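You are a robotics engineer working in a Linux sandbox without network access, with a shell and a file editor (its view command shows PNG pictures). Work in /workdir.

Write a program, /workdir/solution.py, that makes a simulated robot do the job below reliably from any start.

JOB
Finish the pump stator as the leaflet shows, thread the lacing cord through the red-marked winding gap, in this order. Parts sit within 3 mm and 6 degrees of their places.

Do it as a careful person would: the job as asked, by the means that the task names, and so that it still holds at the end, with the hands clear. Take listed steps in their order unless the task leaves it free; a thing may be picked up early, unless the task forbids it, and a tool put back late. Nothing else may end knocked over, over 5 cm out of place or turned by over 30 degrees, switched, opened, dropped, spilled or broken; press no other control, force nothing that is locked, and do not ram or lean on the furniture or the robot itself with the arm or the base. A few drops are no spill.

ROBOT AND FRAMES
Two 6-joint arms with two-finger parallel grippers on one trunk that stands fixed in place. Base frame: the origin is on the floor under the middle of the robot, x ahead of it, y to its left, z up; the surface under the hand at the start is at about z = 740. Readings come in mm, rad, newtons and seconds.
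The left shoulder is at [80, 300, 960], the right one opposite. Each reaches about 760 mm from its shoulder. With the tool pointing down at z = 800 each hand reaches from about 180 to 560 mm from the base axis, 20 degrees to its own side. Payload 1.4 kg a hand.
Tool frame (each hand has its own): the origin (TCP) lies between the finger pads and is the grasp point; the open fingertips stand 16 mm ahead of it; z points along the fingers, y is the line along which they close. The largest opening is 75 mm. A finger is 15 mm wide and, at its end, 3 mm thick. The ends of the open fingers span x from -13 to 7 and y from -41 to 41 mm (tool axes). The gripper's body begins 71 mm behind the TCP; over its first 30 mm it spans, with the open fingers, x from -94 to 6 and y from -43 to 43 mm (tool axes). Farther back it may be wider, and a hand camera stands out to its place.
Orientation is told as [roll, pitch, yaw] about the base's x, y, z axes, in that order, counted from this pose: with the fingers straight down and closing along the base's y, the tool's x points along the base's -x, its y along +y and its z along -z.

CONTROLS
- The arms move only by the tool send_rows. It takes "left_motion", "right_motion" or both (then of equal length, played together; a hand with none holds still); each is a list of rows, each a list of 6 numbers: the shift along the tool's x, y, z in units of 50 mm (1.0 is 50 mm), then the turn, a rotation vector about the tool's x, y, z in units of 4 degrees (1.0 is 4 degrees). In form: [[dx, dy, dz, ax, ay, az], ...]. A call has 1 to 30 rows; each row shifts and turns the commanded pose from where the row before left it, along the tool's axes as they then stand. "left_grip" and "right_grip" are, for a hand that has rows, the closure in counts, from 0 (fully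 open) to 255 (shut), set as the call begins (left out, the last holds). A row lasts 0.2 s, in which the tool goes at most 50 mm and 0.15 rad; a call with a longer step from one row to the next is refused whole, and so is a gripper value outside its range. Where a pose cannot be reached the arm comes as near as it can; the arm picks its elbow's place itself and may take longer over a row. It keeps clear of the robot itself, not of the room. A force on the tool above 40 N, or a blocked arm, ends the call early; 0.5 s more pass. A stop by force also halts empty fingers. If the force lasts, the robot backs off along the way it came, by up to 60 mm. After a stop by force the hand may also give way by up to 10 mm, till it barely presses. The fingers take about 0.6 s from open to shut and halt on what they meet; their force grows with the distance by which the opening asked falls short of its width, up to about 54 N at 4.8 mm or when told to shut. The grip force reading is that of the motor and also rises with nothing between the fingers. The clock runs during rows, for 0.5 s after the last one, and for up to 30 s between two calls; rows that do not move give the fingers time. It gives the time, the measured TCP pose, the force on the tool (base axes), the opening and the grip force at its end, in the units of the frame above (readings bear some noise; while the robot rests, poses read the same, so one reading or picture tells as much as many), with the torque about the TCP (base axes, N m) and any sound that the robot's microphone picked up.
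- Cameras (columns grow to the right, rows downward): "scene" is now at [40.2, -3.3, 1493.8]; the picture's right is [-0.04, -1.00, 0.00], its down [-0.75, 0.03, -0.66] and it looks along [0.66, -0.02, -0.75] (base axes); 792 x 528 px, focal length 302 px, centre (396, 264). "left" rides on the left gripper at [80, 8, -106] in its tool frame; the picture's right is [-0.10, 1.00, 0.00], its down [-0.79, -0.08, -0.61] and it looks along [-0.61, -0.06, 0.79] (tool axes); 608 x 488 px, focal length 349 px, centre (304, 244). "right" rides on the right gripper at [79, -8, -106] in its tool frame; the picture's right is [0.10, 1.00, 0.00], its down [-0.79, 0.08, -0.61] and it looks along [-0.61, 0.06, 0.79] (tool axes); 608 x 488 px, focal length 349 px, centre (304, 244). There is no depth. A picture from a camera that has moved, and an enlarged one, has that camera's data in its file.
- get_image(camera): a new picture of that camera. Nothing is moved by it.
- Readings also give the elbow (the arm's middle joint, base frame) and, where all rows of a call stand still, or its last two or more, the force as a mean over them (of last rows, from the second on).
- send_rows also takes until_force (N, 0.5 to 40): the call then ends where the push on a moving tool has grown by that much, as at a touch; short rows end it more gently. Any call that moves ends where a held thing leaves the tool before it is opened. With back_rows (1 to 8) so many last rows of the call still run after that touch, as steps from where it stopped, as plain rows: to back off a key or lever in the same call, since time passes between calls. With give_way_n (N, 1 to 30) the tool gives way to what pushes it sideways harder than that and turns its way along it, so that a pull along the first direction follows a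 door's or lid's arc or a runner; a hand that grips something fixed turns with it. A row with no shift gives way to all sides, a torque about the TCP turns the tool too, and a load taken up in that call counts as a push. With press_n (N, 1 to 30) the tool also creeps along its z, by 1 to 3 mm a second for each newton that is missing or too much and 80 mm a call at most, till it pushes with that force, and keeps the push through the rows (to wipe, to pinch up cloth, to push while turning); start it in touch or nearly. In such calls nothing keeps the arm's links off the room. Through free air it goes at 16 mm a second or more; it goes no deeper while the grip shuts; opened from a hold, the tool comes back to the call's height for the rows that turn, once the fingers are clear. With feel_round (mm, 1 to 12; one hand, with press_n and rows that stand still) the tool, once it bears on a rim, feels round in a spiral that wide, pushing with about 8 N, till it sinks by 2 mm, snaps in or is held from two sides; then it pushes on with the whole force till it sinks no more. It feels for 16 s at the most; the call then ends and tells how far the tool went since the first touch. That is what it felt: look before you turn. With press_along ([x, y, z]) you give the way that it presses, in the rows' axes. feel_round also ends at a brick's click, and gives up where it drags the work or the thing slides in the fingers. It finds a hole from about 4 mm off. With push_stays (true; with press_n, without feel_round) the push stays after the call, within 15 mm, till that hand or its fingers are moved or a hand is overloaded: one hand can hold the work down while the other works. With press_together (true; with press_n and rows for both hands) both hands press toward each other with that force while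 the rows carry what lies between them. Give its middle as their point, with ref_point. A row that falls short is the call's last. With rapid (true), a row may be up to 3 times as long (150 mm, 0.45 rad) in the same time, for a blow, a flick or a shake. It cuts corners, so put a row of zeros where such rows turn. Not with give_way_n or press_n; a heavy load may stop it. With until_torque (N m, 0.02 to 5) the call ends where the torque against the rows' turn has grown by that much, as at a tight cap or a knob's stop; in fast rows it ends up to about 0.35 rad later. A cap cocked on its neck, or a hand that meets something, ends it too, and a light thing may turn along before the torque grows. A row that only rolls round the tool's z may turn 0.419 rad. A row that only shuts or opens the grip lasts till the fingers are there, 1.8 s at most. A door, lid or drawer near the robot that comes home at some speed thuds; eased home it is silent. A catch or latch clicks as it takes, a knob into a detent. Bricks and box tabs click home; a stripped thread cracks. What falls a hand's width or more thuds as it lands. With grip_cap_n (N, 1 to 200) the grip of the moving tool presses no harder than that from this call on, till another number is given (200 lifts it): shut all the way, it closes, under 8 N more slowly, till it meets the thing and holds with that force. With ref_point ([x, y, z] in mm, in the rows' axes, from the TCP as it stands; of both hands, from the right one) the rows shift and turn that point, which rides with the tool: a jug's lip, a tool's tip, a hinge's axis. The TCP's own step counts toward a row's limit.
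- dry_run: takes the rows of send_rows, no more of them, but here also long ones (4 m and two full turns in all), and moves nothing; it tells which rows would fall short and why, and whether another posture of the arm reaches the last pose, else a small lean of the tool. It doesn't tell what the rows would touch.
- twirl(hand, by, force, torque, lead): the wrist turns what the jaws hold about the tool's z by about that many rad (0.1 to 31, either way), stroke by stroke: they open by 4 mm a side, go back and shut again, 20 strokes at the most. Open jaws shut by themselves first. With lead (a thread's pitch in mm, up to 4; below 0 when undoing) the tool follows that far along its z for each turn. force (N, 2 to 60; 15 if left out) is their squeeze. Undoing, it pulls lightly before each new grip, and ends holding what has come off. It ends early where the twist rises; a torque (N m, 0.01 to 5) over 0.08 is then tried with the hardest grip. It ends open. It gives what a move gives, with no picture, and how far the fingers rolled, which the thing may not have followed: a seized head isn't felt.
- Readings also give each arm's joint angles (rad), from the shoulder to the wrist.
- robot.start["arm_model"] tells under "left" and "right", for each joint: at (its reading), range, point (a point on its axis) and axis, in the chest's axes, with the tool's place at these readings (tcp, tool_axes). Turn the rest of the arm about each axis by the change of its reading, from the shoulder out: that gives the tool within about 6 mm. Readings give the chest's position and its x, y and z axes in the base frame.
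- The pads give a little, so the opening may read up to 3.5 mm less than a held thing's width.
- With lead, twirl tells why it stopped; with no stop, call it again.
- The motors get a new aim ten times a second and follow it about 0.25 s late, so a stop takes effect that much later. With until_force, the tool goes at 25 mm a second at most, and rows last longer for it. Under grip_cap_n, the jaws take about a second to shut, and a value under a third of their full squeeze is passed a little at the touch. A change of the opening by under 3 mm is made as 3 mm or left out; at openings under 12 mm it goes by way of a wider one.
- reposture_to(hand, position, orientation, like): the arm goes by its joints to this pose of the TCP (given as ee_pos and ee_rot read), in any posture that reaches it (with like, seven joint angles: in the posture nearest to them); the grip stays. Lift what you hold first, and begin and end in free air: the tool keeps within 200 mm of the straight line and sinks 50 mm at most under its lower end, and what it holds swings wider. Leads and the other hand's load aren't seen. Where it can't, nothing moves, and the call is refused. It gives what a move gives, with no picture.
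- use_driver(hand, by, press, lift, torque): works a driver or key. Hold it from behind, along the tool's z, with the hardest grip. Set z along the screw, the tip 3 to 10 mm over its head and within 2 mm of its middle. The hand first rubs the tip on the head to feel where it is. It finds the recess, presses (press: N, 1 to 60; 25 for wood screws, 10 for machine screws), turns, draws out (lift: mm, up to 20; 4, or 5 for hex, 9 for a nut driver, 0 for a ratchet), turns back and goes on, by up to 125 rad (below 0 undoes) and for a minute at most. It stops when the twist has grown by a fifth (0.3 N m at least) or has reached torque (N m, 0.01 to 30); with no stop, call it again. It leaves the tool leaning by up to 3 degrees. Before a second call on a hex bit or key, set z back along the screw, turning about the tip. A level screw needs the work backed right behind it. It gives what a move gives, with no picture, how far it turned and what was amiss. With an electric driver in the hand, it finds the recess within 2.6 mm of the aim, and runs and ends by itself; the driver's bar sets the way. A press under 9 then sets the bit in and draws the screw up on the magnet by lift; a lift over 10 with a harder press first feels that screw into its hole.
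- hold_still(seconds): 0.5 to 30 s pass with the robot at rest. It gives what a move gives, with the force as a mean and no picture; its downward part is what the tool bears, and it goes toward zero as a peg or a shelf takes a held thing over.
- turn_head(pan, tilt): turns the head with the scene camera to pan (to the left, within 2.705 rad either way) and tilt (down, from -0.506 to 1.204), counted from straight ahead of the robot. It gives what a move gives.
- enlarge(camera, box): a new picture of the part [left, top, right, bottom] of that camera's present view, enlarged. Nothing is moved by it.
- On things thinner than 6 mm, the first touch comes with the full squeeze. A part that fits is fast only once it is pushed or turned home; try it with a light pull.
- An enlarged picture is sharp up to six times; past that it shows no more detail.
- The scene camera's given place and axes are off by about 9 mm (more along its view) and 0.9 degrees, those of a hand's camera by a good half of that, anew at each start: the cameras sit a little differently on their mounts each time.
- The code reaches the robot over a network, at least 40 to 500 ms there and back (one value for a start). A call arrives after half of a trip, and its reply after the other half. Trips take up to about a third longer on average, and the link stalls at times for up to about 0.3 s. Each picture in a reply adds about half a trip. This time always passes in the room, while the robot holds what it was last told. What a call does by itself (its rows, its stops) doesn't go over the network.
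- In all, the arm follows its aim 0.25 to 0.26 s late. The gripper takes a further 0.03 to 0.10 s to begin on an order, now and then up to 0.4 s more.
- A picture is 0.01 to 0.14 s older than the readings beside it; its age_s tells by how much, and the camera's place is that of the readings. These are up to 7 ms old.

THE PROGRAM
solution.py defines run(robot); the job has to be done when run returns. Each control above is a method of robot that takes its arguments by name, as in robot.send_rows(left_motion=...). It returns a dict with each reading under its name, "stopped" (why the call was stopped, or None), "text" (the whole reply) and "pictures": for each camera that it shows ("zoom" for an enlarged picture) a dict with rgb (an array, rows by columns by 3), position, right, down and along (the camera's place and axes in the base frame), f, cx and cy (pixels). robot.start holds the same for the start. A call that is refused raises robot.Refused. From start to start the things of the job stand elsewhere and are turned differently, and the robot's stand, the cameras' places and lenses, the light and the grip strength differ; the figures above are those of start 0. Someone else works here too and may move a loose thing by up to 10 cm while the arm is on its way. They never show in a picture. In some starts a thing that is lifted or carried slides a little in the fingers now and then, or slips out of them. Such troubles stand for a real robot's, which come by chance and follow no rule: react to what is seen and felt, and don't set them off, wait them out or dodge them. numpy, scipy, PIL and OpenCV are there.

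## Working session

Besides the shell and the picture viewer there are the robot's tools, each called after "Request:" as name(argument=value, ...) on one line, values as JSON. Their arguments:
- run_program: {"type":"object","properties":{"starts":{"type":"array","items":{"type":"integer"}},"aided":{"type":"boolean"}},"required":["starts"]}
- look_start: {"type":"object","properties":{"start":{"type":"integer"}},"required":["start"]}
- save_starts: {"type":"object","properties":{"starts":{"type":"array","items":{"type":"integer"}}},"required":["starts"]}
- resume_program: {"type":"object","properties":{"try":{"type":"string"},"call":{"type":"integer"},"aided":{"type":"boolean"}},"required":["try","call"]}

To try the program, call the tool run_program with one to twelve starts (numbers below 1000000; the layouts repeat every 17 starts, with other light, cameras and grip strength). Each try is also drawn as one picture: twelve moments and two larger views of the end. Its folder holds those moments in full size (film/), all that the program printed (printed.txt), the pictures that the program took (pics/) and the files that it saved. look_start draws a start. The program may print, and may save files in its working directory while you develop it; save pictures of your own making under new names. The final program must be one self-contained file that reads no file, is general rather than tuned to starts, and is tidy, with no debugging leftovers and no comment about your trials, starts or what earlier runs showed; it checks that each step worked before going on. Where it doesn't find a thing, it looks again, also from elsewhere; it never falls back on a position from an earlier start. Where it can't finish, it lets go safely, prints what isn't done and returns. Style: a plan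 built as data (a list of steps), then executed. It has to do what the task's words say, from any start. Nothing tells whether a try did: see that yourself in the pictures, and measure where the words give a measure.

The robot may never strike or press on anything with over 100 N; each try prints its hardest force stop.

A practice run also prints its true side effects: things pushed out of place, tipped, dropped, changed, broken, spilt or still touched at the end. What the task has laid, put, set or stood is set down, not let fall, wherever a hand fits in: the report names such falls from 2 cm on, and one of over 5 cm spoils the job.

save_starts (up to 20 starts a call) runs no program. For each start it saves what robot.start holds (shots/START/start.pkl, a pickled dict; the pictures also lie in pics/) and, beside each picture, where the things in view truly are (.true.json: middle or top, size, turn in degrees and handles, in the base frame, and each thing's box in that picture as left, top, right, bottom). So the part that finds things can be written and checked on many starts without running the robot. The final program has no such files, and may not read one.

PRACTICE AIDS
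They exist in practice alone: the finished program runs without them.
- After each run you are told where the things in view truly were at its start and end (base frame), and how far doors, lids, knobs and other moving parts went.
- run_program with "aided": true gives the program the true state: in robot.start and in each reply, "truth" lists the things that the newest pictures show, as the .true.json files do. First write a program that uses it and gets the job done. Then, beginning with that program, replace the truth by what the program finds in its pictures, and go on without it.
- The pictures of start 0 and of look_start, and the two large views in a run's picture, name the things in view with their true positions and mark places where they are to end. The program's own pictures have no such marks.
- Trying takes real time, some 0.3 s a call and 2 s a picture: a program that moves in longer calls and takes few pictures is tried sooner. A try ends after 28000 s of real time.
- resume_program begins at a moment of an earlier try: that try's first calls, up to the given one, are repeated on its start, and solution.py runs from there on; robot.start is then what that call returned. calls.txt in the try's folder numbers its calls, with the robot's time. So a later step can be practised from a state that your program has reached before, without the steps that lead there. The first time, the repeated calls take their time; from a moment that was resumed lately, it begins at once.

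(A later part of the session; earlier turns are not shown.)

```bash
cd /workdir; for d in runs/0[0-6]*; do rm -rf "$d/film" "$d/pics" "$d/ov" "$d/cp"; done; du -sh runs; cmp solution.py dev/bak/final_078.py && echo same; cat dev/ends.py dev/spot.py
```

```text
663M	runs
same
import sys,glob,cv2,numpy as np
from sheet import sheet
ims=[];lab=[]
for d in sorted(glob.glob(f'/workdir/runs/{sys.argv[1]}_start*')):
    im=cv2.imread(d+'/film.png')[:,:,::-1]
    f=sorted(glob.glob(d+'/film/*.png')+glob.glob(d+'/film/*.jpg'))[int(sys.argv[2]) if len(sys.argv)>2 else -1]
    im=cv2.imread(f)[:,:,::-1]; h,w=im.shape[:2]
    ims.append(cv2.resize(im[int(.22*h):int(.62*h),int(.3*w):int(.66*w)],(440,326),interpolation=cv2.INTER_CUBIC)); lab.append(d.split('start')[-1])
sheet(ims,'/tmp/s.png',4,lab); print(f,h,w)
"""spot.py RUN:x,y,z:kind:n ... the latest own pictures that show a point (kind w: from across the bore)"""
import sys,glob,json,cv2,numpy as np
from sheet import sheet
import devlog
ims=[];lab=[]
for a in sys.argv[1:]:
    run,p,kind,n=a.split(':'); p=np.array(p.split(','),float); n=int(n)
    S=np.r_[devlog.LAY[devlog.SOF[int(run.split('start')[-1])%17]],840]-5
    got=0; last=None
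    for f in sorted(glob.glob(f'/workdir/runs/{run}/pics/*.json'),key=lambda f:-int(f.split('/')[-1].split('_')[0])):
        j=json.load(open(f)); c=np.array(j['position']); d=p-c
        z=d@j['along']
        if z<80 or z>420: continue
        u,v=j['cx']+j['f']*(d@j['right'])/z,j['cy']+j['f']*(d@j['down'])/z; r=j['f']*42/z
        if not(r<u<2*j['cx']-r and r<v<2*j['cy']-r) and False: continue
        im=None
        if kind=='w':
            o=(p-S)*(1,1,0); o/=np.linalg.norm(o); s=d/np.linalg.norm(d)
            if s@o<0.55 or s[2]>-0.4: continue
        im=cv2.imread(f[:-4]+'png')[:,:,::-1]; h,w=im.shape[:2]
        if not(.7*r<u<w-.7*r and .7*r<v<h-.7*r): continue
        if last is not None and np.linalg.norm(c-last)<60: continue
        last=c
        M=np.array([[r/150,0,u-r],[0,r/150,v-r]])
        ims.append(cv2.warpAffine(im,M,(300,300),flags=cv2.INTER_CUBIC|cv2.WARP_INVERSE_MAP)[::-1,::-1].copy()); lab.append(run.split('start')[-1]+' '+f.split('/')[-1][:3])
        got+=1
        if got==n: break
sheet(ims,'/tmp/s.png',5,lab)
```

Request:
run_program(starts=[463,464,465,466,467,468,469,470,471,472,473,474], aided=false)

```text
start 463: the program ran to its end; ended at 1512 s after 866 calls; force stops 0; side effects: none; picture: runs/078_start463/film.png
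truly, at the start (base frame, mm): slot wedge middle [496.0, 365.0, 779.0], turned -90.0 degrees; slot wedge middle [496.0, 329.0, 779.0], turned -90.0 degrees; slot wedge middle [496.0, 293.0, 779.0], turned -90.0 degrees; slot wedge middle [496.0, 257.0, 779.0], turned -90.0 degrees; slot wedge middle [496.0, 221.0, 779.0], turned -90.0 degrees; slot wedge middle [496.0, 185.0, 779.0], turned -90.0 degrees; phase separator middle [475.0, -200.0, 766.0], turned -90.0 degrees; phase separator middle [475.0, -248.0, 766.0], turned -90.0 degrees; phase separator middle [475.0, -296.0, 766.0], turned -90.0 degrees; red lead sleeve middle [475.0, -382.0, 782.0], turned -90.0 degrees; yellow lead sleeve middle [475.0, -419.0, 782.0], turned -90.0 degrees; blue lead sleeve middle [475.0, -345.0, 782.0], turned -90.0 degrees; lacing cord middle [453.0, -54.0, 772.0]; red-marked winding gap top [504.0, 4.0, 843.0], turned -45.0 degrees; lacing bodkin middle [479.0, -106.0, 755.0], turned -87.0 degrees; yellow patch lead middle [450.0, 549.0, 743.0]
truly, at the end (base frame, mm): slot wedge middle [589.0, 36.0, 813.0], turned -101.0 degrees; slot wedge middle [589.0, 54.0, 813.0], turned -79.0 degrees; slot wedge middle [570.0, 8.0, 813.0], turned -144.0 degrees; slot wedge middle [582.0, 70.0, 813.0], turned -55.0 degrees; slot wedge middle [582.0, 20.0, 813.0], turned -124.0 degrees; slot wedge middle [570.0, 82.0, 813.0], turned -34.0 degrees; phase separator middle [601.0, 67.0, 868.0], turned -69.0 degrees; phase separator middle [600.0, 22.0, 868.0], turned -112.0 degrees; phase separator middle [567.0, -10.0, 868.0], turned -157.0 degrees; red lead sleeve middle [570.0, 105.0, 896.0], turned -70.0 degrees; yellow lead sleeve middle [546.0, 111.0, 896.0], turned -30.0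 degrees; blue lead sleeve middle [521.0, 106.0, 896.0], turned -57.0 degrees; lacing cord middle [470.0, 34.0, 823.0]; red-marked winding gap top [504.0, 4.0, 843.0], turned -45.0 degrees; yellow patch lead middle [450.0, 549.0, 743.0]; yellow plug middle [424.0, 660.0, 746.0], turned 0.0 degrees
The stator is finished and the cord is threaded.

start 464: the program ran to its end; ended at 1279 s after 791 calls; force stops 0; side effects: none; picture: runs/078_start464/film.png
truly, at the start (base frame, mm): slot wedge middle [496.0, 365.0, 779.0], turned -90.0 degrees; slot wedge middle [496.0, 329.0, 779.0], turned -90.0 degrees; slot wedge middle [496.0, 293.0, 779.0], turned -90.0 degrees; slot wedge middle [496.0, 257.0, 779.0], turned -90.0 degrees; slot wedge middle [496.0, 221.0, 779.0], turned -90.0 degrees; slot wedge middle [496.0, 185.0, 779.0], turned -90.0 degrees; phase separator middle [475.0, -200.0, 766.0], turned -90.0 degrees; phase separator middle [475.0, -248.0, 766.0], turned -90.0 degrees; phase separator middle [475.0, -296.0, 766.0], turned -90.0 degrees; red lead sleeve middle [475.0, -382.0, 782.0], turned -90.0 degrees; yellow lead sleeve middle [475.0, -419.0, 782.0], turned -90.0 degrees; blue lead sleeve middle [475.0, -345.0, 782.0], turned -90.0 degrees; lacing cord middle [453.0, -55.0, 772.0]; red-marked winding gap top [504.0, 4.0, 843.0], turned -45.0 degrees; lacing bodkin middle [480.0, -117.0, 755.0], turned -86.0 degrees; yellow patch lead middle [450.0, 549.0, 743.0]
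truly, at the end (base frame, mm): slot wedge middle [589.0, 36.0, 813.0], turned -101.0 degrees; slot wedge middle [582.0, 70.0, 813.0], turned -58.0 degrees; slot wedge middle [570.0, 8.0, 813.0], turned -146.0 degrees; slot wedge middle [589.0, 54.0, 813.0], turned -78.0 degrees; slot wedge middle [582.0, 20.0, 813.0], turned -125.0 degrees; slot wedge middle [570.0, 82.0, 813.0], turned -33.0 degrees; phase separator middle [600.0, 66.0, 868.0], turned -68.0 degrees; phase separator middle [599.0, 22.0, 867.0], turned -113.0 degrees; phase separator middle [568.0, -10.0, 867.0], turned -155.0 degrees; red lead sleeve middle [570.0, 105.0, 896.0], turned -37.0 degrees; yellow lead sleeve middle [545.0, 111.0, 896.0], turned -31.0 degrees; blue lead sleeve middle [520.0, 107.0, 896.0], turned -53.0 degrees; lacing cord middle [471.0, 27.0, 823.0]; red-marked winding gap top [504.0, 4.0, 843.0], turned -45.0 degrees; yellow patch lead middle [450.0, 549.0, 743.0]; yellow plug middle [424.0, 660.0, 746.0], turned 0.0 degrees
The stator is finished and the cord is threaded.

start 465: the program ran to its end; ended at 1508 s after 919 calls; force stops 0; side effects: none; picture: runs/078_start465/film.png
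truly, at the start (base frame, mm): slot wedge middle [496.0, 415.0, 779.0], turned -90.0 degrees; slot wedge middle [496.0, 379.0, 779.0], turned -90.0 degrees; slot wedge middle [496.0, 343.0, 779.0], turned -90.0 degrees; slot wedge middle [496.0, 307.0, 779.0], turned -90.0 degrees; slot wedge middle [496.0, 271.0, 779.0], turned -90.0 degrees; slot wedge middle [496.0, 235.0, 779.0], turned -90.0 degrees; phase separator middle [475.0, -150.0, 766.0], turned -90.0 degrees; phase separator middle [475.0, -198.0, 766.0], turned -90.0 degrees; phase separator middle [475.0, -246.0, 766.0], turned -90.0 degrees; red lead sleeve middle [475.0, -332.0, 782.0], turned -90.0 degrees; yellow lead sleeve middle [475.0, -369.0, 782.0], turned -90.0 degrees; blue lead sleeve middle [475.0, -295.0, 782.0], turned -90.0 degrees; lacing cord middle [451.0, -5.0, 772.0]; red-marked winding gap top [504.0, 54.0, 843.0], turned -45.0 degrees; yellow patch lead middle [450.0, 599.0, 743.0]; yellow plug middle [424.0, 710.0, 746.0], turned 0.0 degrees
truly, at the end (base frame, mm): slot wedge middle [582.0, 70.0, 813.0], turned -125.0 degrees; slot wedge middle [582.0, 120.0, 813.0], turned -56.0 degrees; slot wedge middle [570.0, 132.0, 813.0], turned -33.0 degrees; slot wedge middle [589.0, 86.0, 813.0], turned -103.0 degrees; slot wedge middle [589.0, 104.0, 813.0], turned -80.0 degrees; phase separator middle [601.0, 117.0, 868.0], turned -68.0 degrees; phase separator middle [600.0, 73.0, 868.0], turned -114.0 degrees; phase separator middle [569.0, 41.0, 868.0], turned -157.0 degrees; red lead sleeve middle [570.0, 157.0, 896.0], turned -77.0 degrees; yellow lead sleeve middle [545.0, 161.0, 896.0], turned 36.0 degrees; blue lead sleeve middle [520.0, 155.0, 896.0], turned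 28.0 degrees; lacing cord middle [468.0, 79.0, 822.0]; red-marked winding gap top [504.0, 54.0, 843.0], turned -45.0 degrees; yellow patch lead middle [450.0, 599.0, 743.0]; yellow plug middle [424.0, 710.0, 746.0], turned 0.0 degrees; blue patch lead middle [550.0, 599.0, 743.0]
The stator is finished and the cord is threaded.

start 466: the program ran to its end; ended at 1645 s after 906 calls; force stops 0; side effects: none; picture: runs/078_start466/film.png
truly, at the start (base frame, mm): slot wedge middle [446.0, 465.0, 779.0], turned -90.0 degrees; slot wedge middle [446.0, 429.0, 779.0], turned -90.0 degrees; slot wedge middle [446.0, 393.0, 779.0], turned -90.0 degrees; slot wedge middle [446.0, 357.0, 779.0], turned -90.0 degrees; slot wedge middle [446.0, 321.0, 779.0], turned -90.0 degrees; slot wedge middle [446.0, 285.0, 779.0], turned -90.0 degrees; phase separator middle [425.0, -100.0, 766.0], turned -90.0 degrees; phase separator middle [425.0, -148.0, 766.0], turned -90.0 degrees; phase separator middle [425.0, -196.0, 766.0], turned -90.0 degrees; red lead sleeve middle [425.0, -282.0, 782.0], turned -90.0 degrees; yellow lead sleeve middle [425.0, -319.0, 782.0], turned -90.0 degrees; blue lead sleeve middle [425.0, -245.0, 782.0], turned -90.0 degrees; lacing cord middle [400.0, 45.0, 773.0]; red-marked winding gap top [454.0, 104.0, 843.0], turned -45.0 degrees; lacing bodkin middle [419.0, -19.0, 755.0], turned -89.0 degrees; pump stator leaflet middle [764.0, 241.0, 873.0], turned -82.0 degrees
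truly, at the end (base frame, mm): slot wedge middle [532.0, 170.0, 813.0], turned -54.0 degrees; slot wedge middle [520.0, 182.0, 813.0], turned -34.0 degrees; slot wedge middle [539.0, 154.0, 813.0], turned -79.0 degrees; slot wedge middle [539.0, 136.0, 813.0], turned -101.0 degrees; slot wedge middle [532.0, 120.0, 813.0], turned -123.0 degrees; slot wedge middle [520.0, 108.0, 813.0], turned -146.0 degrees; phase separator middle [551.0, 167.0, 868.0], turned -67.0 degrees; phase separator middle [550.0, 123.0, 867.0], turned -113.0 degrees; phase separator middle [518.0, 90.0, 867.0], turned -158.0 degrees; red lead sleeve middle [520.0, 205.0, 896.0], turned 12.0 degrees; yellow lead sleeve middle [494.0, 211.0, 896.0], turned -73.0 degrees; blue lead sleeve middle [470.0, 206.0, 896.0], turned -32.0 degrees; lacing cord middle [418.0, 128.0, 822.0]; red-marked winding gap top [454.0, 104.0, 843.0], turned -45.0 degrees; yellow patch lead middle [400.0, 649.0, 743.0]; lacing bodkin middle [386.0, 212.0, 741.0], turned -135.0 degrees
The stator is finished and the cord is threaded.

start 467: the program ran to its end; ended at 1328 s after 833 calls; force stops 0; side effects: none; picture: runs/078_start467/film.png
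truly, at the start (base frame, mm): slot wedge middle [546.0, 315.0, 779.0], turned -90.0 degrees; slot wedge middle [546.0, 279.0, 779.0], turned -90.0 degrees; slot wedge middle [546.0, 243.0, 779.0], turned -90.0 degrees; slot wedge middle [546.0, 207.0, 779.0], turned -90.0 degrees; slot wedge middle [546.0, 171.0, 779.0], turned -90.0 degrees; slot wedge middle [546.0, 135.0, 779.0], turned -90.0 degrees; phase separator middle [525.0, -250.0, 766.0], turned -90.0 degrees; phase separator middle [525.0, -298.0, 766.0], turned -90.0 degrees; phase separator middle [525.0, -346.0, 766.0], turned -90.0 degrees; red lead sleeve middle [525.0, -432.0, 782.0], turned -90.0 degrees; yellow lead sleeve middle [525.0, -469.0, 782.0], turned -90.0 degrees; blue lead sleeve middle [525.0, -395.0, 782.0], turned -90.0 degrees; lacing cord middle [501.0, -105.0, 772.0]; red-marked winding gap top [554.0, -46.0, 843.0], turned -45.0 degrees; yellow patch lead middle [500.0, 499.0, 743.0]; blue patch lead middle [600.0, 499.0, 743.0]
truly, at the end (base frame, mm): slot wedge middle [632.0, -30.0, 813.0], turned -124.0 degrees; slot wedge middle [639.0, 4.0, 813.0], turned -79.0 degrees; slot wedge middle [620.0, -42.0, 813.0], turned -146.0 degrees; slot wedge middle [639.0, -14.0, 813.0], turned -101.0 degrees; slot wedge middle [632.0, 20.0, 813.0], turned -56.0 degrees; slot wedge middle [620.0, 32.0, 813.0], turned -34.0 degrees; phase separator middle [651.0, 16.0, 868.0], turned -68.0 degrees; phase separator middle [619.0, -60.0, 867.0], turned -157.0 degrees; phase separator middle [650.0, -29.0, 868.0], turned -113.0 degrees; red lead sleeve middle [620.0, 56.0, 896.0], turned -18.0 degrees; blue lead sleeve middle [570.0, 56.0, 896.0], turned -54.0 degrees; lacing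 cord middle [523.0, -15.0, 824.0]; red-marked winding gap top [554.0, -46.0, 843.0], turned -45.0 degrees; yellow patch lead middle [500.0, 499.0, 743.0]; yellow plug middle [474.0, 610.0, 746.0], turned 0.0 degrees; yellow plug middle [526.0, 610.0, 746.0], turned 0.0 degrees
The stator is finished and the cord is threaded.

start 468: the program ran to its end; ended at 1529 s after 786 calls; force stops 0; side effects: none; picture: runs/078_start468/film.png
truly, at the start (base frame, mm): slot wedge middle [496.0, 365.0, 779.0], turned -90.0 degrees; slot wedge middle [496.0, 329.0, 779.0], turned -90.0 degrees; slot wedge middle [496.0, 293.0, 779.0], turned -90.0 degrees; slot wedge middle [496.0, 257.0, 779.0], turned -90.0 degrees; slot wedge middle [496.0, 221.0, 779.0], turned -90.0 degrees; slot wedge middle [496.0, 185.0, 779.0], turned -90.0 degrees; phase separator middle [475.0, -200.0, 766.0], turned -90.0 degrees; phase separator middle [475.0, -248.0, 766.0], turned -90.0 degrees; phase separator middle [475.0, -296.0, 766.0], turned -90.0 degrees; red lead sleeve middle [475.0, -382.0, 782.0], turned -90.0 degrees; yellow lead sleeve middle [475.0, -419.0, 782.0], turned -90.0 degrees; blue lead sleeve middle [475.0, -345.0, 782.0], turned -90.0 degrees; lacing cord middle [452.0, -54.0, 772.0]; red-marked winding gap top [504.0, 4.0, 843.0], turned -45.0 degrees; lacing bodkin middle [474.0, -108.0, 755.0], turned -86.0 degrees; yellow patch lead middle [450.0, 549.0, 743.0]
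truly, at the end (base frame, mm): slot wedge middle [589.0, 53.0, 813.0], turned -79.0 degrees; slot wedge middle [582.0, 70.0, 813.0], turned -56.0 degrees; slot wedge middle [570.0, 7.0, 813.0], turned -146.0 degrees; slot wedge middle [582.0, 20.0, 813.0], turned -124.0 degrees; slot wedge middle [589.0, 36.0, 813.0], turned -100.0 degrees; slot wedge middle [570.0, 82.0, 813.0], turned -34.0 degrees; phase separator middle [600.0, 66.0, 868.0], turned -68.0 degrees; phase separator middle [600.0, 22.0, 868.0], turned -113.0 degrees; phase separator middle [568.0, -9.0, 868.0], turned -157.0 degrees; red lead sleeve middle [570.0, 105.0, 896.0], turned -70.0 degrees; blue lead sleeve middle [520.0, 106.0, 896.0], turned -56.0 degrees; lacing cord middle [470.0, 34.0, 823.0]; red-marked winding gap top [504.0, 4.0, 843.0], turned -45.0 degrees; yellow patch lead middle [450.0, 549.0, 743.0]; yellow plug middle [424.0, 660.0, 746.0], turned 0.0 degrees; yellow plug middle [476.0, 660.0, 746.0], turned 0.0 degrees
The stator is finished and the cord is threaded.

start 469: the program ran to its end; ended at 1350 s after 806 calls; force stops 0; side effects: none; picture: runs/078_start469/film.png
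truly, at the start (base frame, mm): slot wedge middle [496.0, 265.0, 779.0], turned -90.0 degrees; slot wedge middle [496.0, 229.0, 779.0], turned -90.0 degrees; slot wedge middle [496.0, 193.0, 779.0], turned -90.0 degrees; slot wedge middle [496.0, 157.0, 779.0], turned -90.0 degrees; slot wedge middle [496.0, 121.0, 779.0], turned -90.0 degrees; slot wedge middle [496.0, 85.0, 779.0], turned -90.0 degrees; phase separator middle [475.0, -300.0, 766.0], turned -90.0 degrees; phase separator middle [475.0, -348.0, 766.0], turned -90.0 degrees; phase separator middle [475.0, -396.0, 766.0], turned -90.0 degrees; red lead sleeve middle [475.0, -482.0, 782.0], turned -90.0 degrees; yellow lead sleeve middle [475.0, -519.0, 782.0], turned -90.0 degrees; blue lead sleeve middle [475.0, -445.0, 782.0], turned -90.0 degrees; lacing cord middle [451.0, -154.0, 772.0]; red-marked winding gap top [504.0, -96.0, 843.0], turned -45.0 degrees; lacing bodkin middle [475.0, -207.0, 755.0], turned -91.0 degrees; yellow patch lead middle [450.0, 449.0, 743.0]
truly, at the end (base frame, mm): slot wedge middle [582.0, -80.0, 813.0], turned -126.0 degrees; slot wedge middle [570.0, -92.0, 813.0], turned -144.0 degrees; slot wedge middle [589.0, -64.0, 813.0], turned -102.0 degrees; slot wedge middle [589.0, -46.0, 813.0], turned -80.0 degrees; slot wedge middle [570.0, -18.0, 813.0], turned -34.0 degrees; slot wedge middle [582.0, -30.0, 813.0], turned -57.0 degrees; phase separator middle [601.0, -33.0, 867.0], turned -68.0 degrees; phase separator middle [600.0, -78.0, 868.0], turned -113.0 degrees; phase separator middle [568.0, -109.0, 868.0], turned -159.0 degrees; red lead sleeve middle [570.0, 6.0, 896.0], turned -52.0 degrees; yellow lead sleeve middle [545.0, 10.0, 896.0], turned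 59.0 degrees; blue lead sleeve middle [519.0, 6.0, 896.0], turned 54.0 degrees; lacing cord middle [473.0, -68.0, 823.0]; red-marked winding gap top [504.0, -96.0, 843.0], turned -45.0 degrees; yellow patch lead middle [450.0, 449.0, 743.0]; yellow plug middle [424.0, 560.0, 746.0], turned 0.0 degrees
The stator is finished and the cord is threaded.

start 470: the program ran to its end; ended at 1393 s after 857 calls; force stops 0; side effects: none; picture: runs/078_start470/film.png
truly, at the start (base frame, mm): slot wedge middle [546.0, 265.0, 779.0], turned -90.0 degrees; slot wedge middle [546.0, 229.0, 779.0], turned -90.0 degrees; slot wedge middle [546.0, 193.0, 779.0], turned -90.0 degrees; slot wedge middle [546.0, 157.0, 779.0], turned -90.0 degrees; slot wedge middle [546.0, 121.0, 779.0], turned -90.0 degrees; slot wedge middle [546.0, 85.0, 779.0], turned -90.0 degrees; phase separator middle [525.0, -300.0, 766.0], turned -90.0 degrees; phase separator middle [525.0, -348.0, 766.0], turned -90.0 degrees; phase separator middle [525.0, -396.0, 766.0], turned -90.0 degrees; red lead sleeve middle [525.0, -482.0, 782.0], turned -90.0 degrees; yellow lead sleeve middle [525.0, -519.0, 782.0], turned -90.0 degrees; blue lead sleeve middle [525.0, -445.0, 782.0], turned -90.0 degrees; lacing cord middle [502.0, -154.0, 772.0]; red-marked winding gap top [554.0, -96.0, 843.0], turned -45.0 degrees; yellow patch lead middle [500.0, 449.0, 743.0]; blue patch lead middle [600.0, 449.0, 743.0]
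truly, at the end (base frame, mm): slot wedge middle [639.0, -64.0, 813.0], turned -100.0 degrees; slot wedge middle [620.0, -92.0, 813.0], turned -145.0 degrees; slot wedge middle [632.0, -80.0, 813.0], turned -125.0 degrees; slot wedge middle [639.0, -47.0, 813.0], turned -77.0 degrees; slot wedge middle [632.0, -30.0, 813.0], turned -56.0 degrees; slot wedge middle [620.0, -18.0, 813.0], turned -32.0 degrees; phase separator middle [650.0, -34.0, 867.0], turned -69.0 degrees; phase separator middle [651.0, -79.0, 867.0], turned -112.0 degrees; phase separator middle [617.0, -110.0, 868.0], turned -158.0 degrees; red lead sleeve middle [619.0, 6.0, 896.0], turned -30.0 degrees; yellow lead sleeve middle [595.0, 11.0, 896.0], turned -30.0 degrees; blue lead sleeve middle [570.0, 6.0, 896.0], turned -52.0 degrees; lacing cord middle [522.0, -67.0, 823.0]; red-marked winding gap top [554.0, -96.0, 843.0], turned -45.0 degrees; yellow plug middle [474.0, 560.0, 746.0], turned 0.0 degrees; yellow patch lead middle [500.0, 449.0, 743.0]
The stator is finished and the cord is threaded.

start 471: the program ran to its end; ended at 1454 s after 835 calls; force stops 0; side effects: none; picture: runs/078_start471/film.png
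truly, at the start (base frame, mm): slot wedge middle [496.0, 415.0, 779.0], turned -90.0 degrees; slot wedge middle [496.0, 379.0, 779.0], turned -90.0 degrees; slot wedge middle [496.0, 343.0, 779.0], turned -90.0 degrees; slot wedge middle [496.0, 307.0, 779.0], turned -90.0 degrees; slot wedge middle [496.0, 271.0, 779.0], turned -90.0 degrees; slot wedge middle [496.0, 235.0, 779.0], turned -90.0 degrees; phase separator middle [475.0, -150.0, 766.0], turned -90.0 degrees; phase separator middle [475.0, -198.0, 766.0], turned -90.0 degrees; phase separator middle [475.0, -246.0, 766.0], turned -90.0 degrees; red lead sleeve middle [475.0, -332.0, 782.0], turned -90.0 degrees; yellow lead sleeve middle [475.0, -369.0, 782.0], turned -90.0 degrees; blue lead sleeve middle [475.0, -295.0, 782.0], turned -90.0 degrees; lacing cord middle [452.0, -4.0, 772.0]; red-marked winding gap top [504.0, 54.0, 843.0], turned -45.0 degrees; yellow patch lead middle [450.0, 599.0, 743.0]; yellow plug middle [424.0, 710.0, 746.0], turned 0.0 degrees
truly, at the end (base frame, mm): slot wedge middle [582.0, 71.0, 813.0], turned -123.0 degrees; slot wedge middle [582.0, 120.0, 813.0], turned -57.0 degrees; slot wedge middle [570.0, 58.0, 813.0], turned -146.0 degrees; slot wedge middle [589.0, 103.0, 813.0], turned -79.0 degrees; slot wedge middle [589.0, 86.0, 813.0], turned -101.0 degrees; slot wedge middle [570.0, 132.0, 813.0], turned -32.0 degrees; phase separator middle [600.0, 118.0, 868.0], turned -68.0 degrees; phase separator middle [600.0, 72.0, 867.0], turned -114.0 degrees; phase separator middle [568.0, 40.0, 868.0], turned -156.0 degrees; red lead sleeve middle [570.0, 155.0, 896.0], turned -78.0 degrees; yellow lead sleeve middle [545.0, 160.0, 896.0], turned -57.0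 degrees; blue lead sleeve middle [519.0, 156.0, 896.0], turned -64.0 degrees; lacing cord middle [473.0, 77.0, 823.0]; red-marked winding gap top [504.0, 54.0, 843.0], turned -45.0 degrees; yellow patch lead middle [450.0, 599.0, 743.0]; yellow plug middle [424.0, 710.0, 746.0], turned 0.0 degrees
The stator is finished and the cord is threaded.

start 472: the program ran to its end; ended at 1475 s after 808 calls; force stops 0; side effects: none; picture: runs/078_start472/film.png
truly, at the start (base frame, mm): slot wedge middle [496.0, 365.0, 779.0], turned -90.0 degrees; slot wedge middle [496.0, 329.0, 779.0], turned -90.0 degrees; slot wedge middle [496.0, 293.0, 779.0], turned -90.0 degrees; slot wedge middle [496.0, 257.0, 779.0], turned -90.0 degrees; slot wedge middle [496.0, 221.0, 779.0], turned -90.0 degrees; slot wedge middle [496.0, 185.0, 779.0], turned -90.0 degrees; phase separator middle [475.0, -200.0, 766.0], turned -90.0 degrees; phase separator middle [475.0, -248.0, 766.0], turned -90.0 degrees; phase separator middle [475.0, -296.0, 766.0], turned -90.0 degrees; red lead sleeve middle [475.0, -382.0, 782.0], turned -90.0 degrees; yellow lead sleeve middle [475.0, -419.0, 782.0], turned -90.0 degrees; blue lead sleeve middle [475.0, -345.0, 782.0], turned -90.0 degrees; lacing cord middle [451.0, -54.0, 772.0]; red-marked winding gap top [504.0, 4.0, 843.0], turned -45.0 degrees; lacing bodkin middle [474.0, -102.0, 755.0], turned -95.0 degrees; yellow patch lead middle [450.0, 549.0, 743.0]
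truly, at the end (base frame, mm): slot wedge middle [582.0, 70.0, 813.0], turned -54.0 degrees; slot wedge middle [589.0, 54.0, 813.0], turned -80.0 degrees; slot wedge middle [582.0, 20.0, 813.0], turned -125.0 degrees; slot wedge middle [570.0, 8.0, 813.0], turned -147.0 degrees; slot wedge middle [588.0, 36.0, 813.0], turned -101.0 degrees; slot wedge middle [570.0, 82.0, 813.0], turned -37.0 degrees; phase separator middle [599.0, 68.0, 868.0], turned -67.0 degrees; phase separator middle [599.0, 22.0, 868.0], turned -112.0 degrees; phase separator middle [569.0, -10.0, 868.0], turned -158.0 degrees; red lead sleeve middle [570.0, 106.0, 896.0], turned -27.0 degrees; blue lead sleeve middle [520.0, 106.0, 896.0], turned -25.0 degrees; lacing cord middle [473.0, 33.0, 823.0]; red-marked winding gap top [504.0, 4.0, 843.0], turned -45.0 degrees; yellow patch lead middle [450.0, 549.0, 743.0]; yellow plug middle [476.0, 660.0, 746.0], turned 0.0 degrees; blue patch lead middle [550.0, 549.0, 743.0]
The stator is finished and the cord is threaded.

start 473: the program ran to its end; ended at 1627 s after 988 calls; force stops 0; side effects: none; picture: runs/078_start473/film.png
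truly, at the start (base frame, mm): slot wedge middle [546.0, 315.0, 779.0], turned -90.0 degrees; slot wedge middle [546.0, 279.0, 779.0], turned -90.0 degrees; slot wedge middle [546.0, 243.0, 779.0], turned -90.0 degrees; slot wedge middle [546.0, 207.0, 779.0], turned -90.0 degrees; slot wedge middle [546.0, 171.0, 779.0], turned -90.0 degrees; slot wedge middle [546.0, 135.0, 779.0], turned -90.0 degrees; phase separator middle [525.0, -250.0, 766.0], turned -90.0 degrees; phase separator middle [525.0, -298.0, 766.0], turned -90.0 degrees; phase separator middle [525.0, -346.0, 766.0], turned -90.0 degrees; yellow lead sleeve middle [525.0, -469.0, 782.0], turned -90.0 degrees; lacing cord middle [503.0, -103.0, 772.0]; red-marked winding gap top [554.0, -46.0, 843.0], turned -45.0 degrees; lacing bodkin middle [533.0, -153.0, 755.0], turned -92.0 degrees; yellow patch lead middle [500.0, 499.0, 743.0]; blue patch lead middle [600.0, 499.0, 743.0]; yellow plug middle [526.0, 610.0, 746.0], turned 0.0 degrees
truly, at the end (base frame, mm): slot wedge middle [620.0, -42.0, 813.0], turned -146.0 degrees; slot wedge middle [639.0, -14.0, 813.0], turned -100.0 degrees; slot wedge middle [632.0, -30.0, 813.0], turned -125.0 degrees; slot wedge middle [639.0, 4.0, 813.0], turned -79.0 degrees; slot wedge middle [632.0, 20.0, 813.0], turned -56.0 degrees; slot wedge middle [620.0, 32.0, 813.0], turned -33.0 degrees; phase separator middle [650.0, 17.0, 867.0], turned -68.0 degrees; phase separator middle [618.0, -60.0, 868.0], turned -158.0 degrees; phase separator middle [650.0, -27.0, 868.0], turned -113.0 degrees; red lead sleeve middle [620.0, 56.0, 896.0], turned -27.0 degrees; yellow lead sleeve middle [595.0, 62.0, 896.0], turned -31.0 degrees; blue lead sleeve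 middle [570.0, 56.0, 896.0], turned -56.0 degrees; lacing cord middle [522.0, -17.0, 824.0]; red-marked winding gap top [554.0, -46.0, 843.0], turned -45.0 degrees; yellow patch lead middle [500.0, 499.0, 743.0]; yellow plug middle [474.0, 610.0, 746.0], turned 0.0 degrees
The stator is finished and the cord is threaded.

start 474: the program ran to its end; ended at 1372 s after 799 calls; force stops 0; side effects: none; picture: runs/078_start474/film.png
truly, at the start (base frame, mm): slot wedge middle [496.0, 365.0, 779.0], turned -90.0 degrees; slot wedge middle [496.0, 329.0, 779.0], turned -90.0 degrees; slot wedge middle [496.0, 293.0, 779.0], turned -90.0 degrees; slot wedge middle [496.0, 257.0, 779.0], turned -90.0 degrees; slot wedge middle [496.0, 221.0, 779.0], turned -90.0 degrees; slot wedge middle [496.0, 185.0, 779.0], turned -90.0 degrees; phase separator middle [475.0, -200.0, 766.0], turned -90.0 degrees; phase separator middle [475.0, -248.0, 766.0], turned -90.0 degrees; phase separator middle [475.0, -296.0, 766.0], turned -90.0 degrees; red lead sleeve middle [475.0, -382.0, 782.0], turned -90.0 degrees; yellow lead sleeve middle [475.0, -419.0, 782.0], turned -90.0 degrees; blue lead sleeve middle [475.0, -345.0, 782.0], turned -90.0 degrees; lacing cord middle [451.0, -55.0, 773.0]; red-marked winding gap top [504.0, 4.0, 843.0], turned -45.0 degrees; lacing bodkin middle [473.0, -118.0, 754.0], turned -88.0 degrees; yellow patch lead middle [450.0, 549.0, 743.0]
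truly, at the end (base frame, mm): slot wedge middle [582.0, 20.0, 813.0], turned -124.0 degrees; slot wedge middle [589.0, 54.0, 813.0], turned -78.0 degrees; slot wedge middle [570.0, 8.0, 813.0], turned -145.0 degrees; slot wedge middle [583.0, 70.0, 813.0], turned -56.0 degrees; slot wedge middle [589.0, 36.0, 813.0], turned -100.0 degrees; slot wedge middle [570.0, 83.0, 813.0], turned -32.0 degrees; phase separator middle [600.0, 67.0, 868.0], turned -68.0 degrees; phase separator middle [599.0, 21.0, 868.0], turned -113.0 degrees; phase separator middle [568.0, -10.0, 868.0], turned -157.0 degrees; red lead sleeve middle [571.0, 106.0, 896.0], turned -70.0 degrees; blue lead sleeve middle [520.0, 106.0, 896.0], turned 19.0 degrees; lacing cord middle [474.0, 27.0, 823.0]; red-marked winding gap top [504.0, 4.0, 843.0], turned -45.0 degrees; yellow patch lead middle [450.0, 549.0, 743.0]; yellow plug middle [424.0, 660.0, 746.0], turned 0.0 degrees; yellow plug middle [476.0, 660.0, 746.0], turned 0.0 degrees
The stator is finished and the cord is threaded.
```

```bash
cd /workdir/dev; ./py ends.py 078; cp /tmp/s.png /tmp/e.png; ./py spot.py 078_start465:570,58,840:w:2 078_start467:595,61,896:s:2 078_start468:545,111,896:s:2 078_start472:545,111,896:s:2 078_start474:545,111,896:s:2
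```

```text
/workdir/runs/078_start474/film/11_1372s.png 400 640
```

View /tmp/e.png

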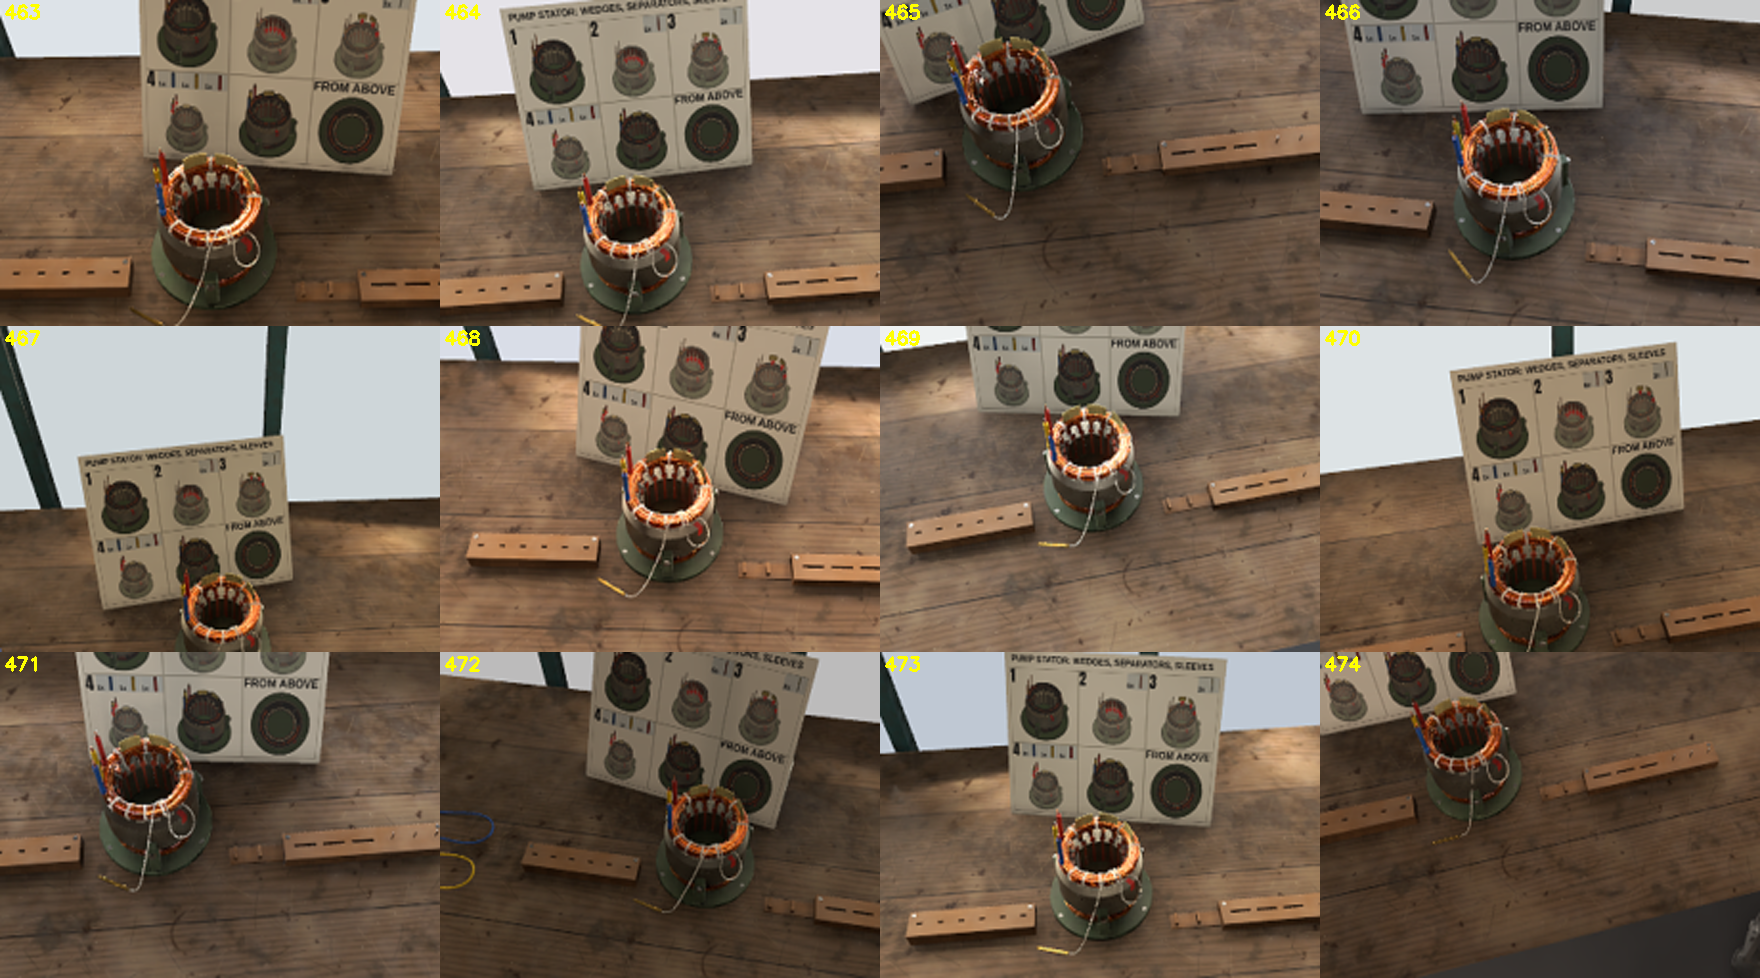

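View /tmp/s.png

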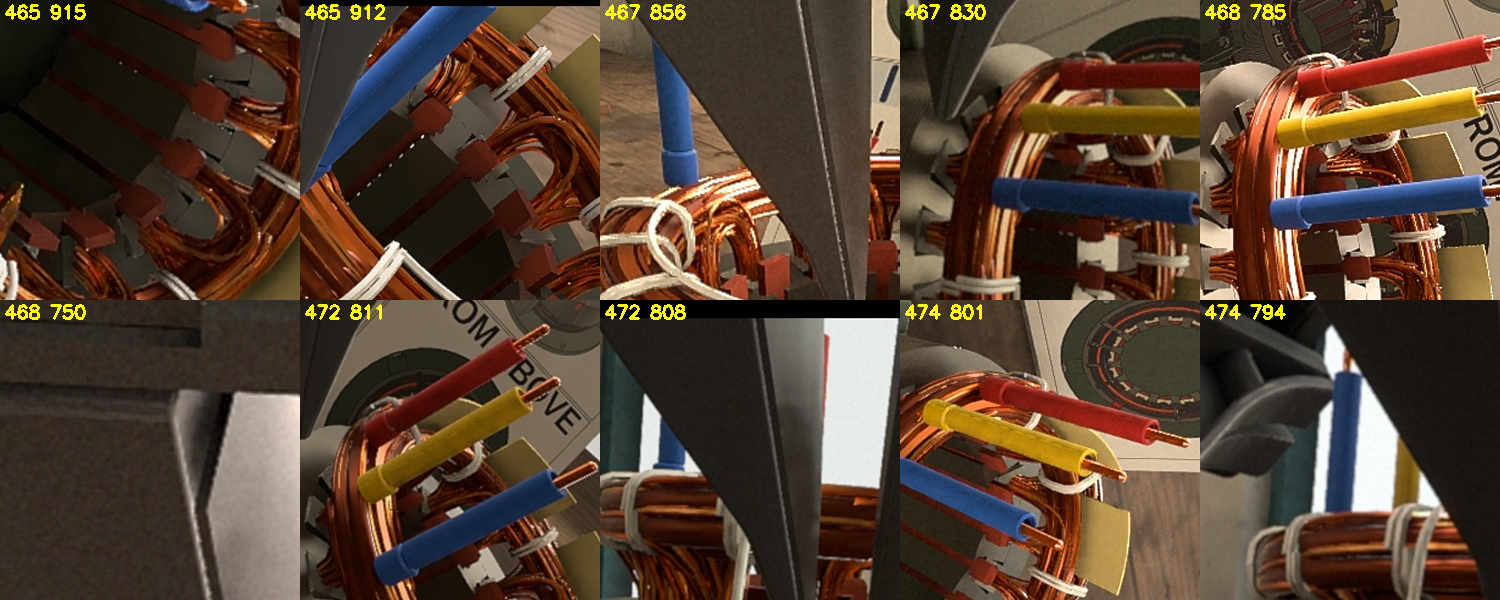

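```bash
cd /workdir; rm -rf runs/078*/pics
```

```text
(no output)
```

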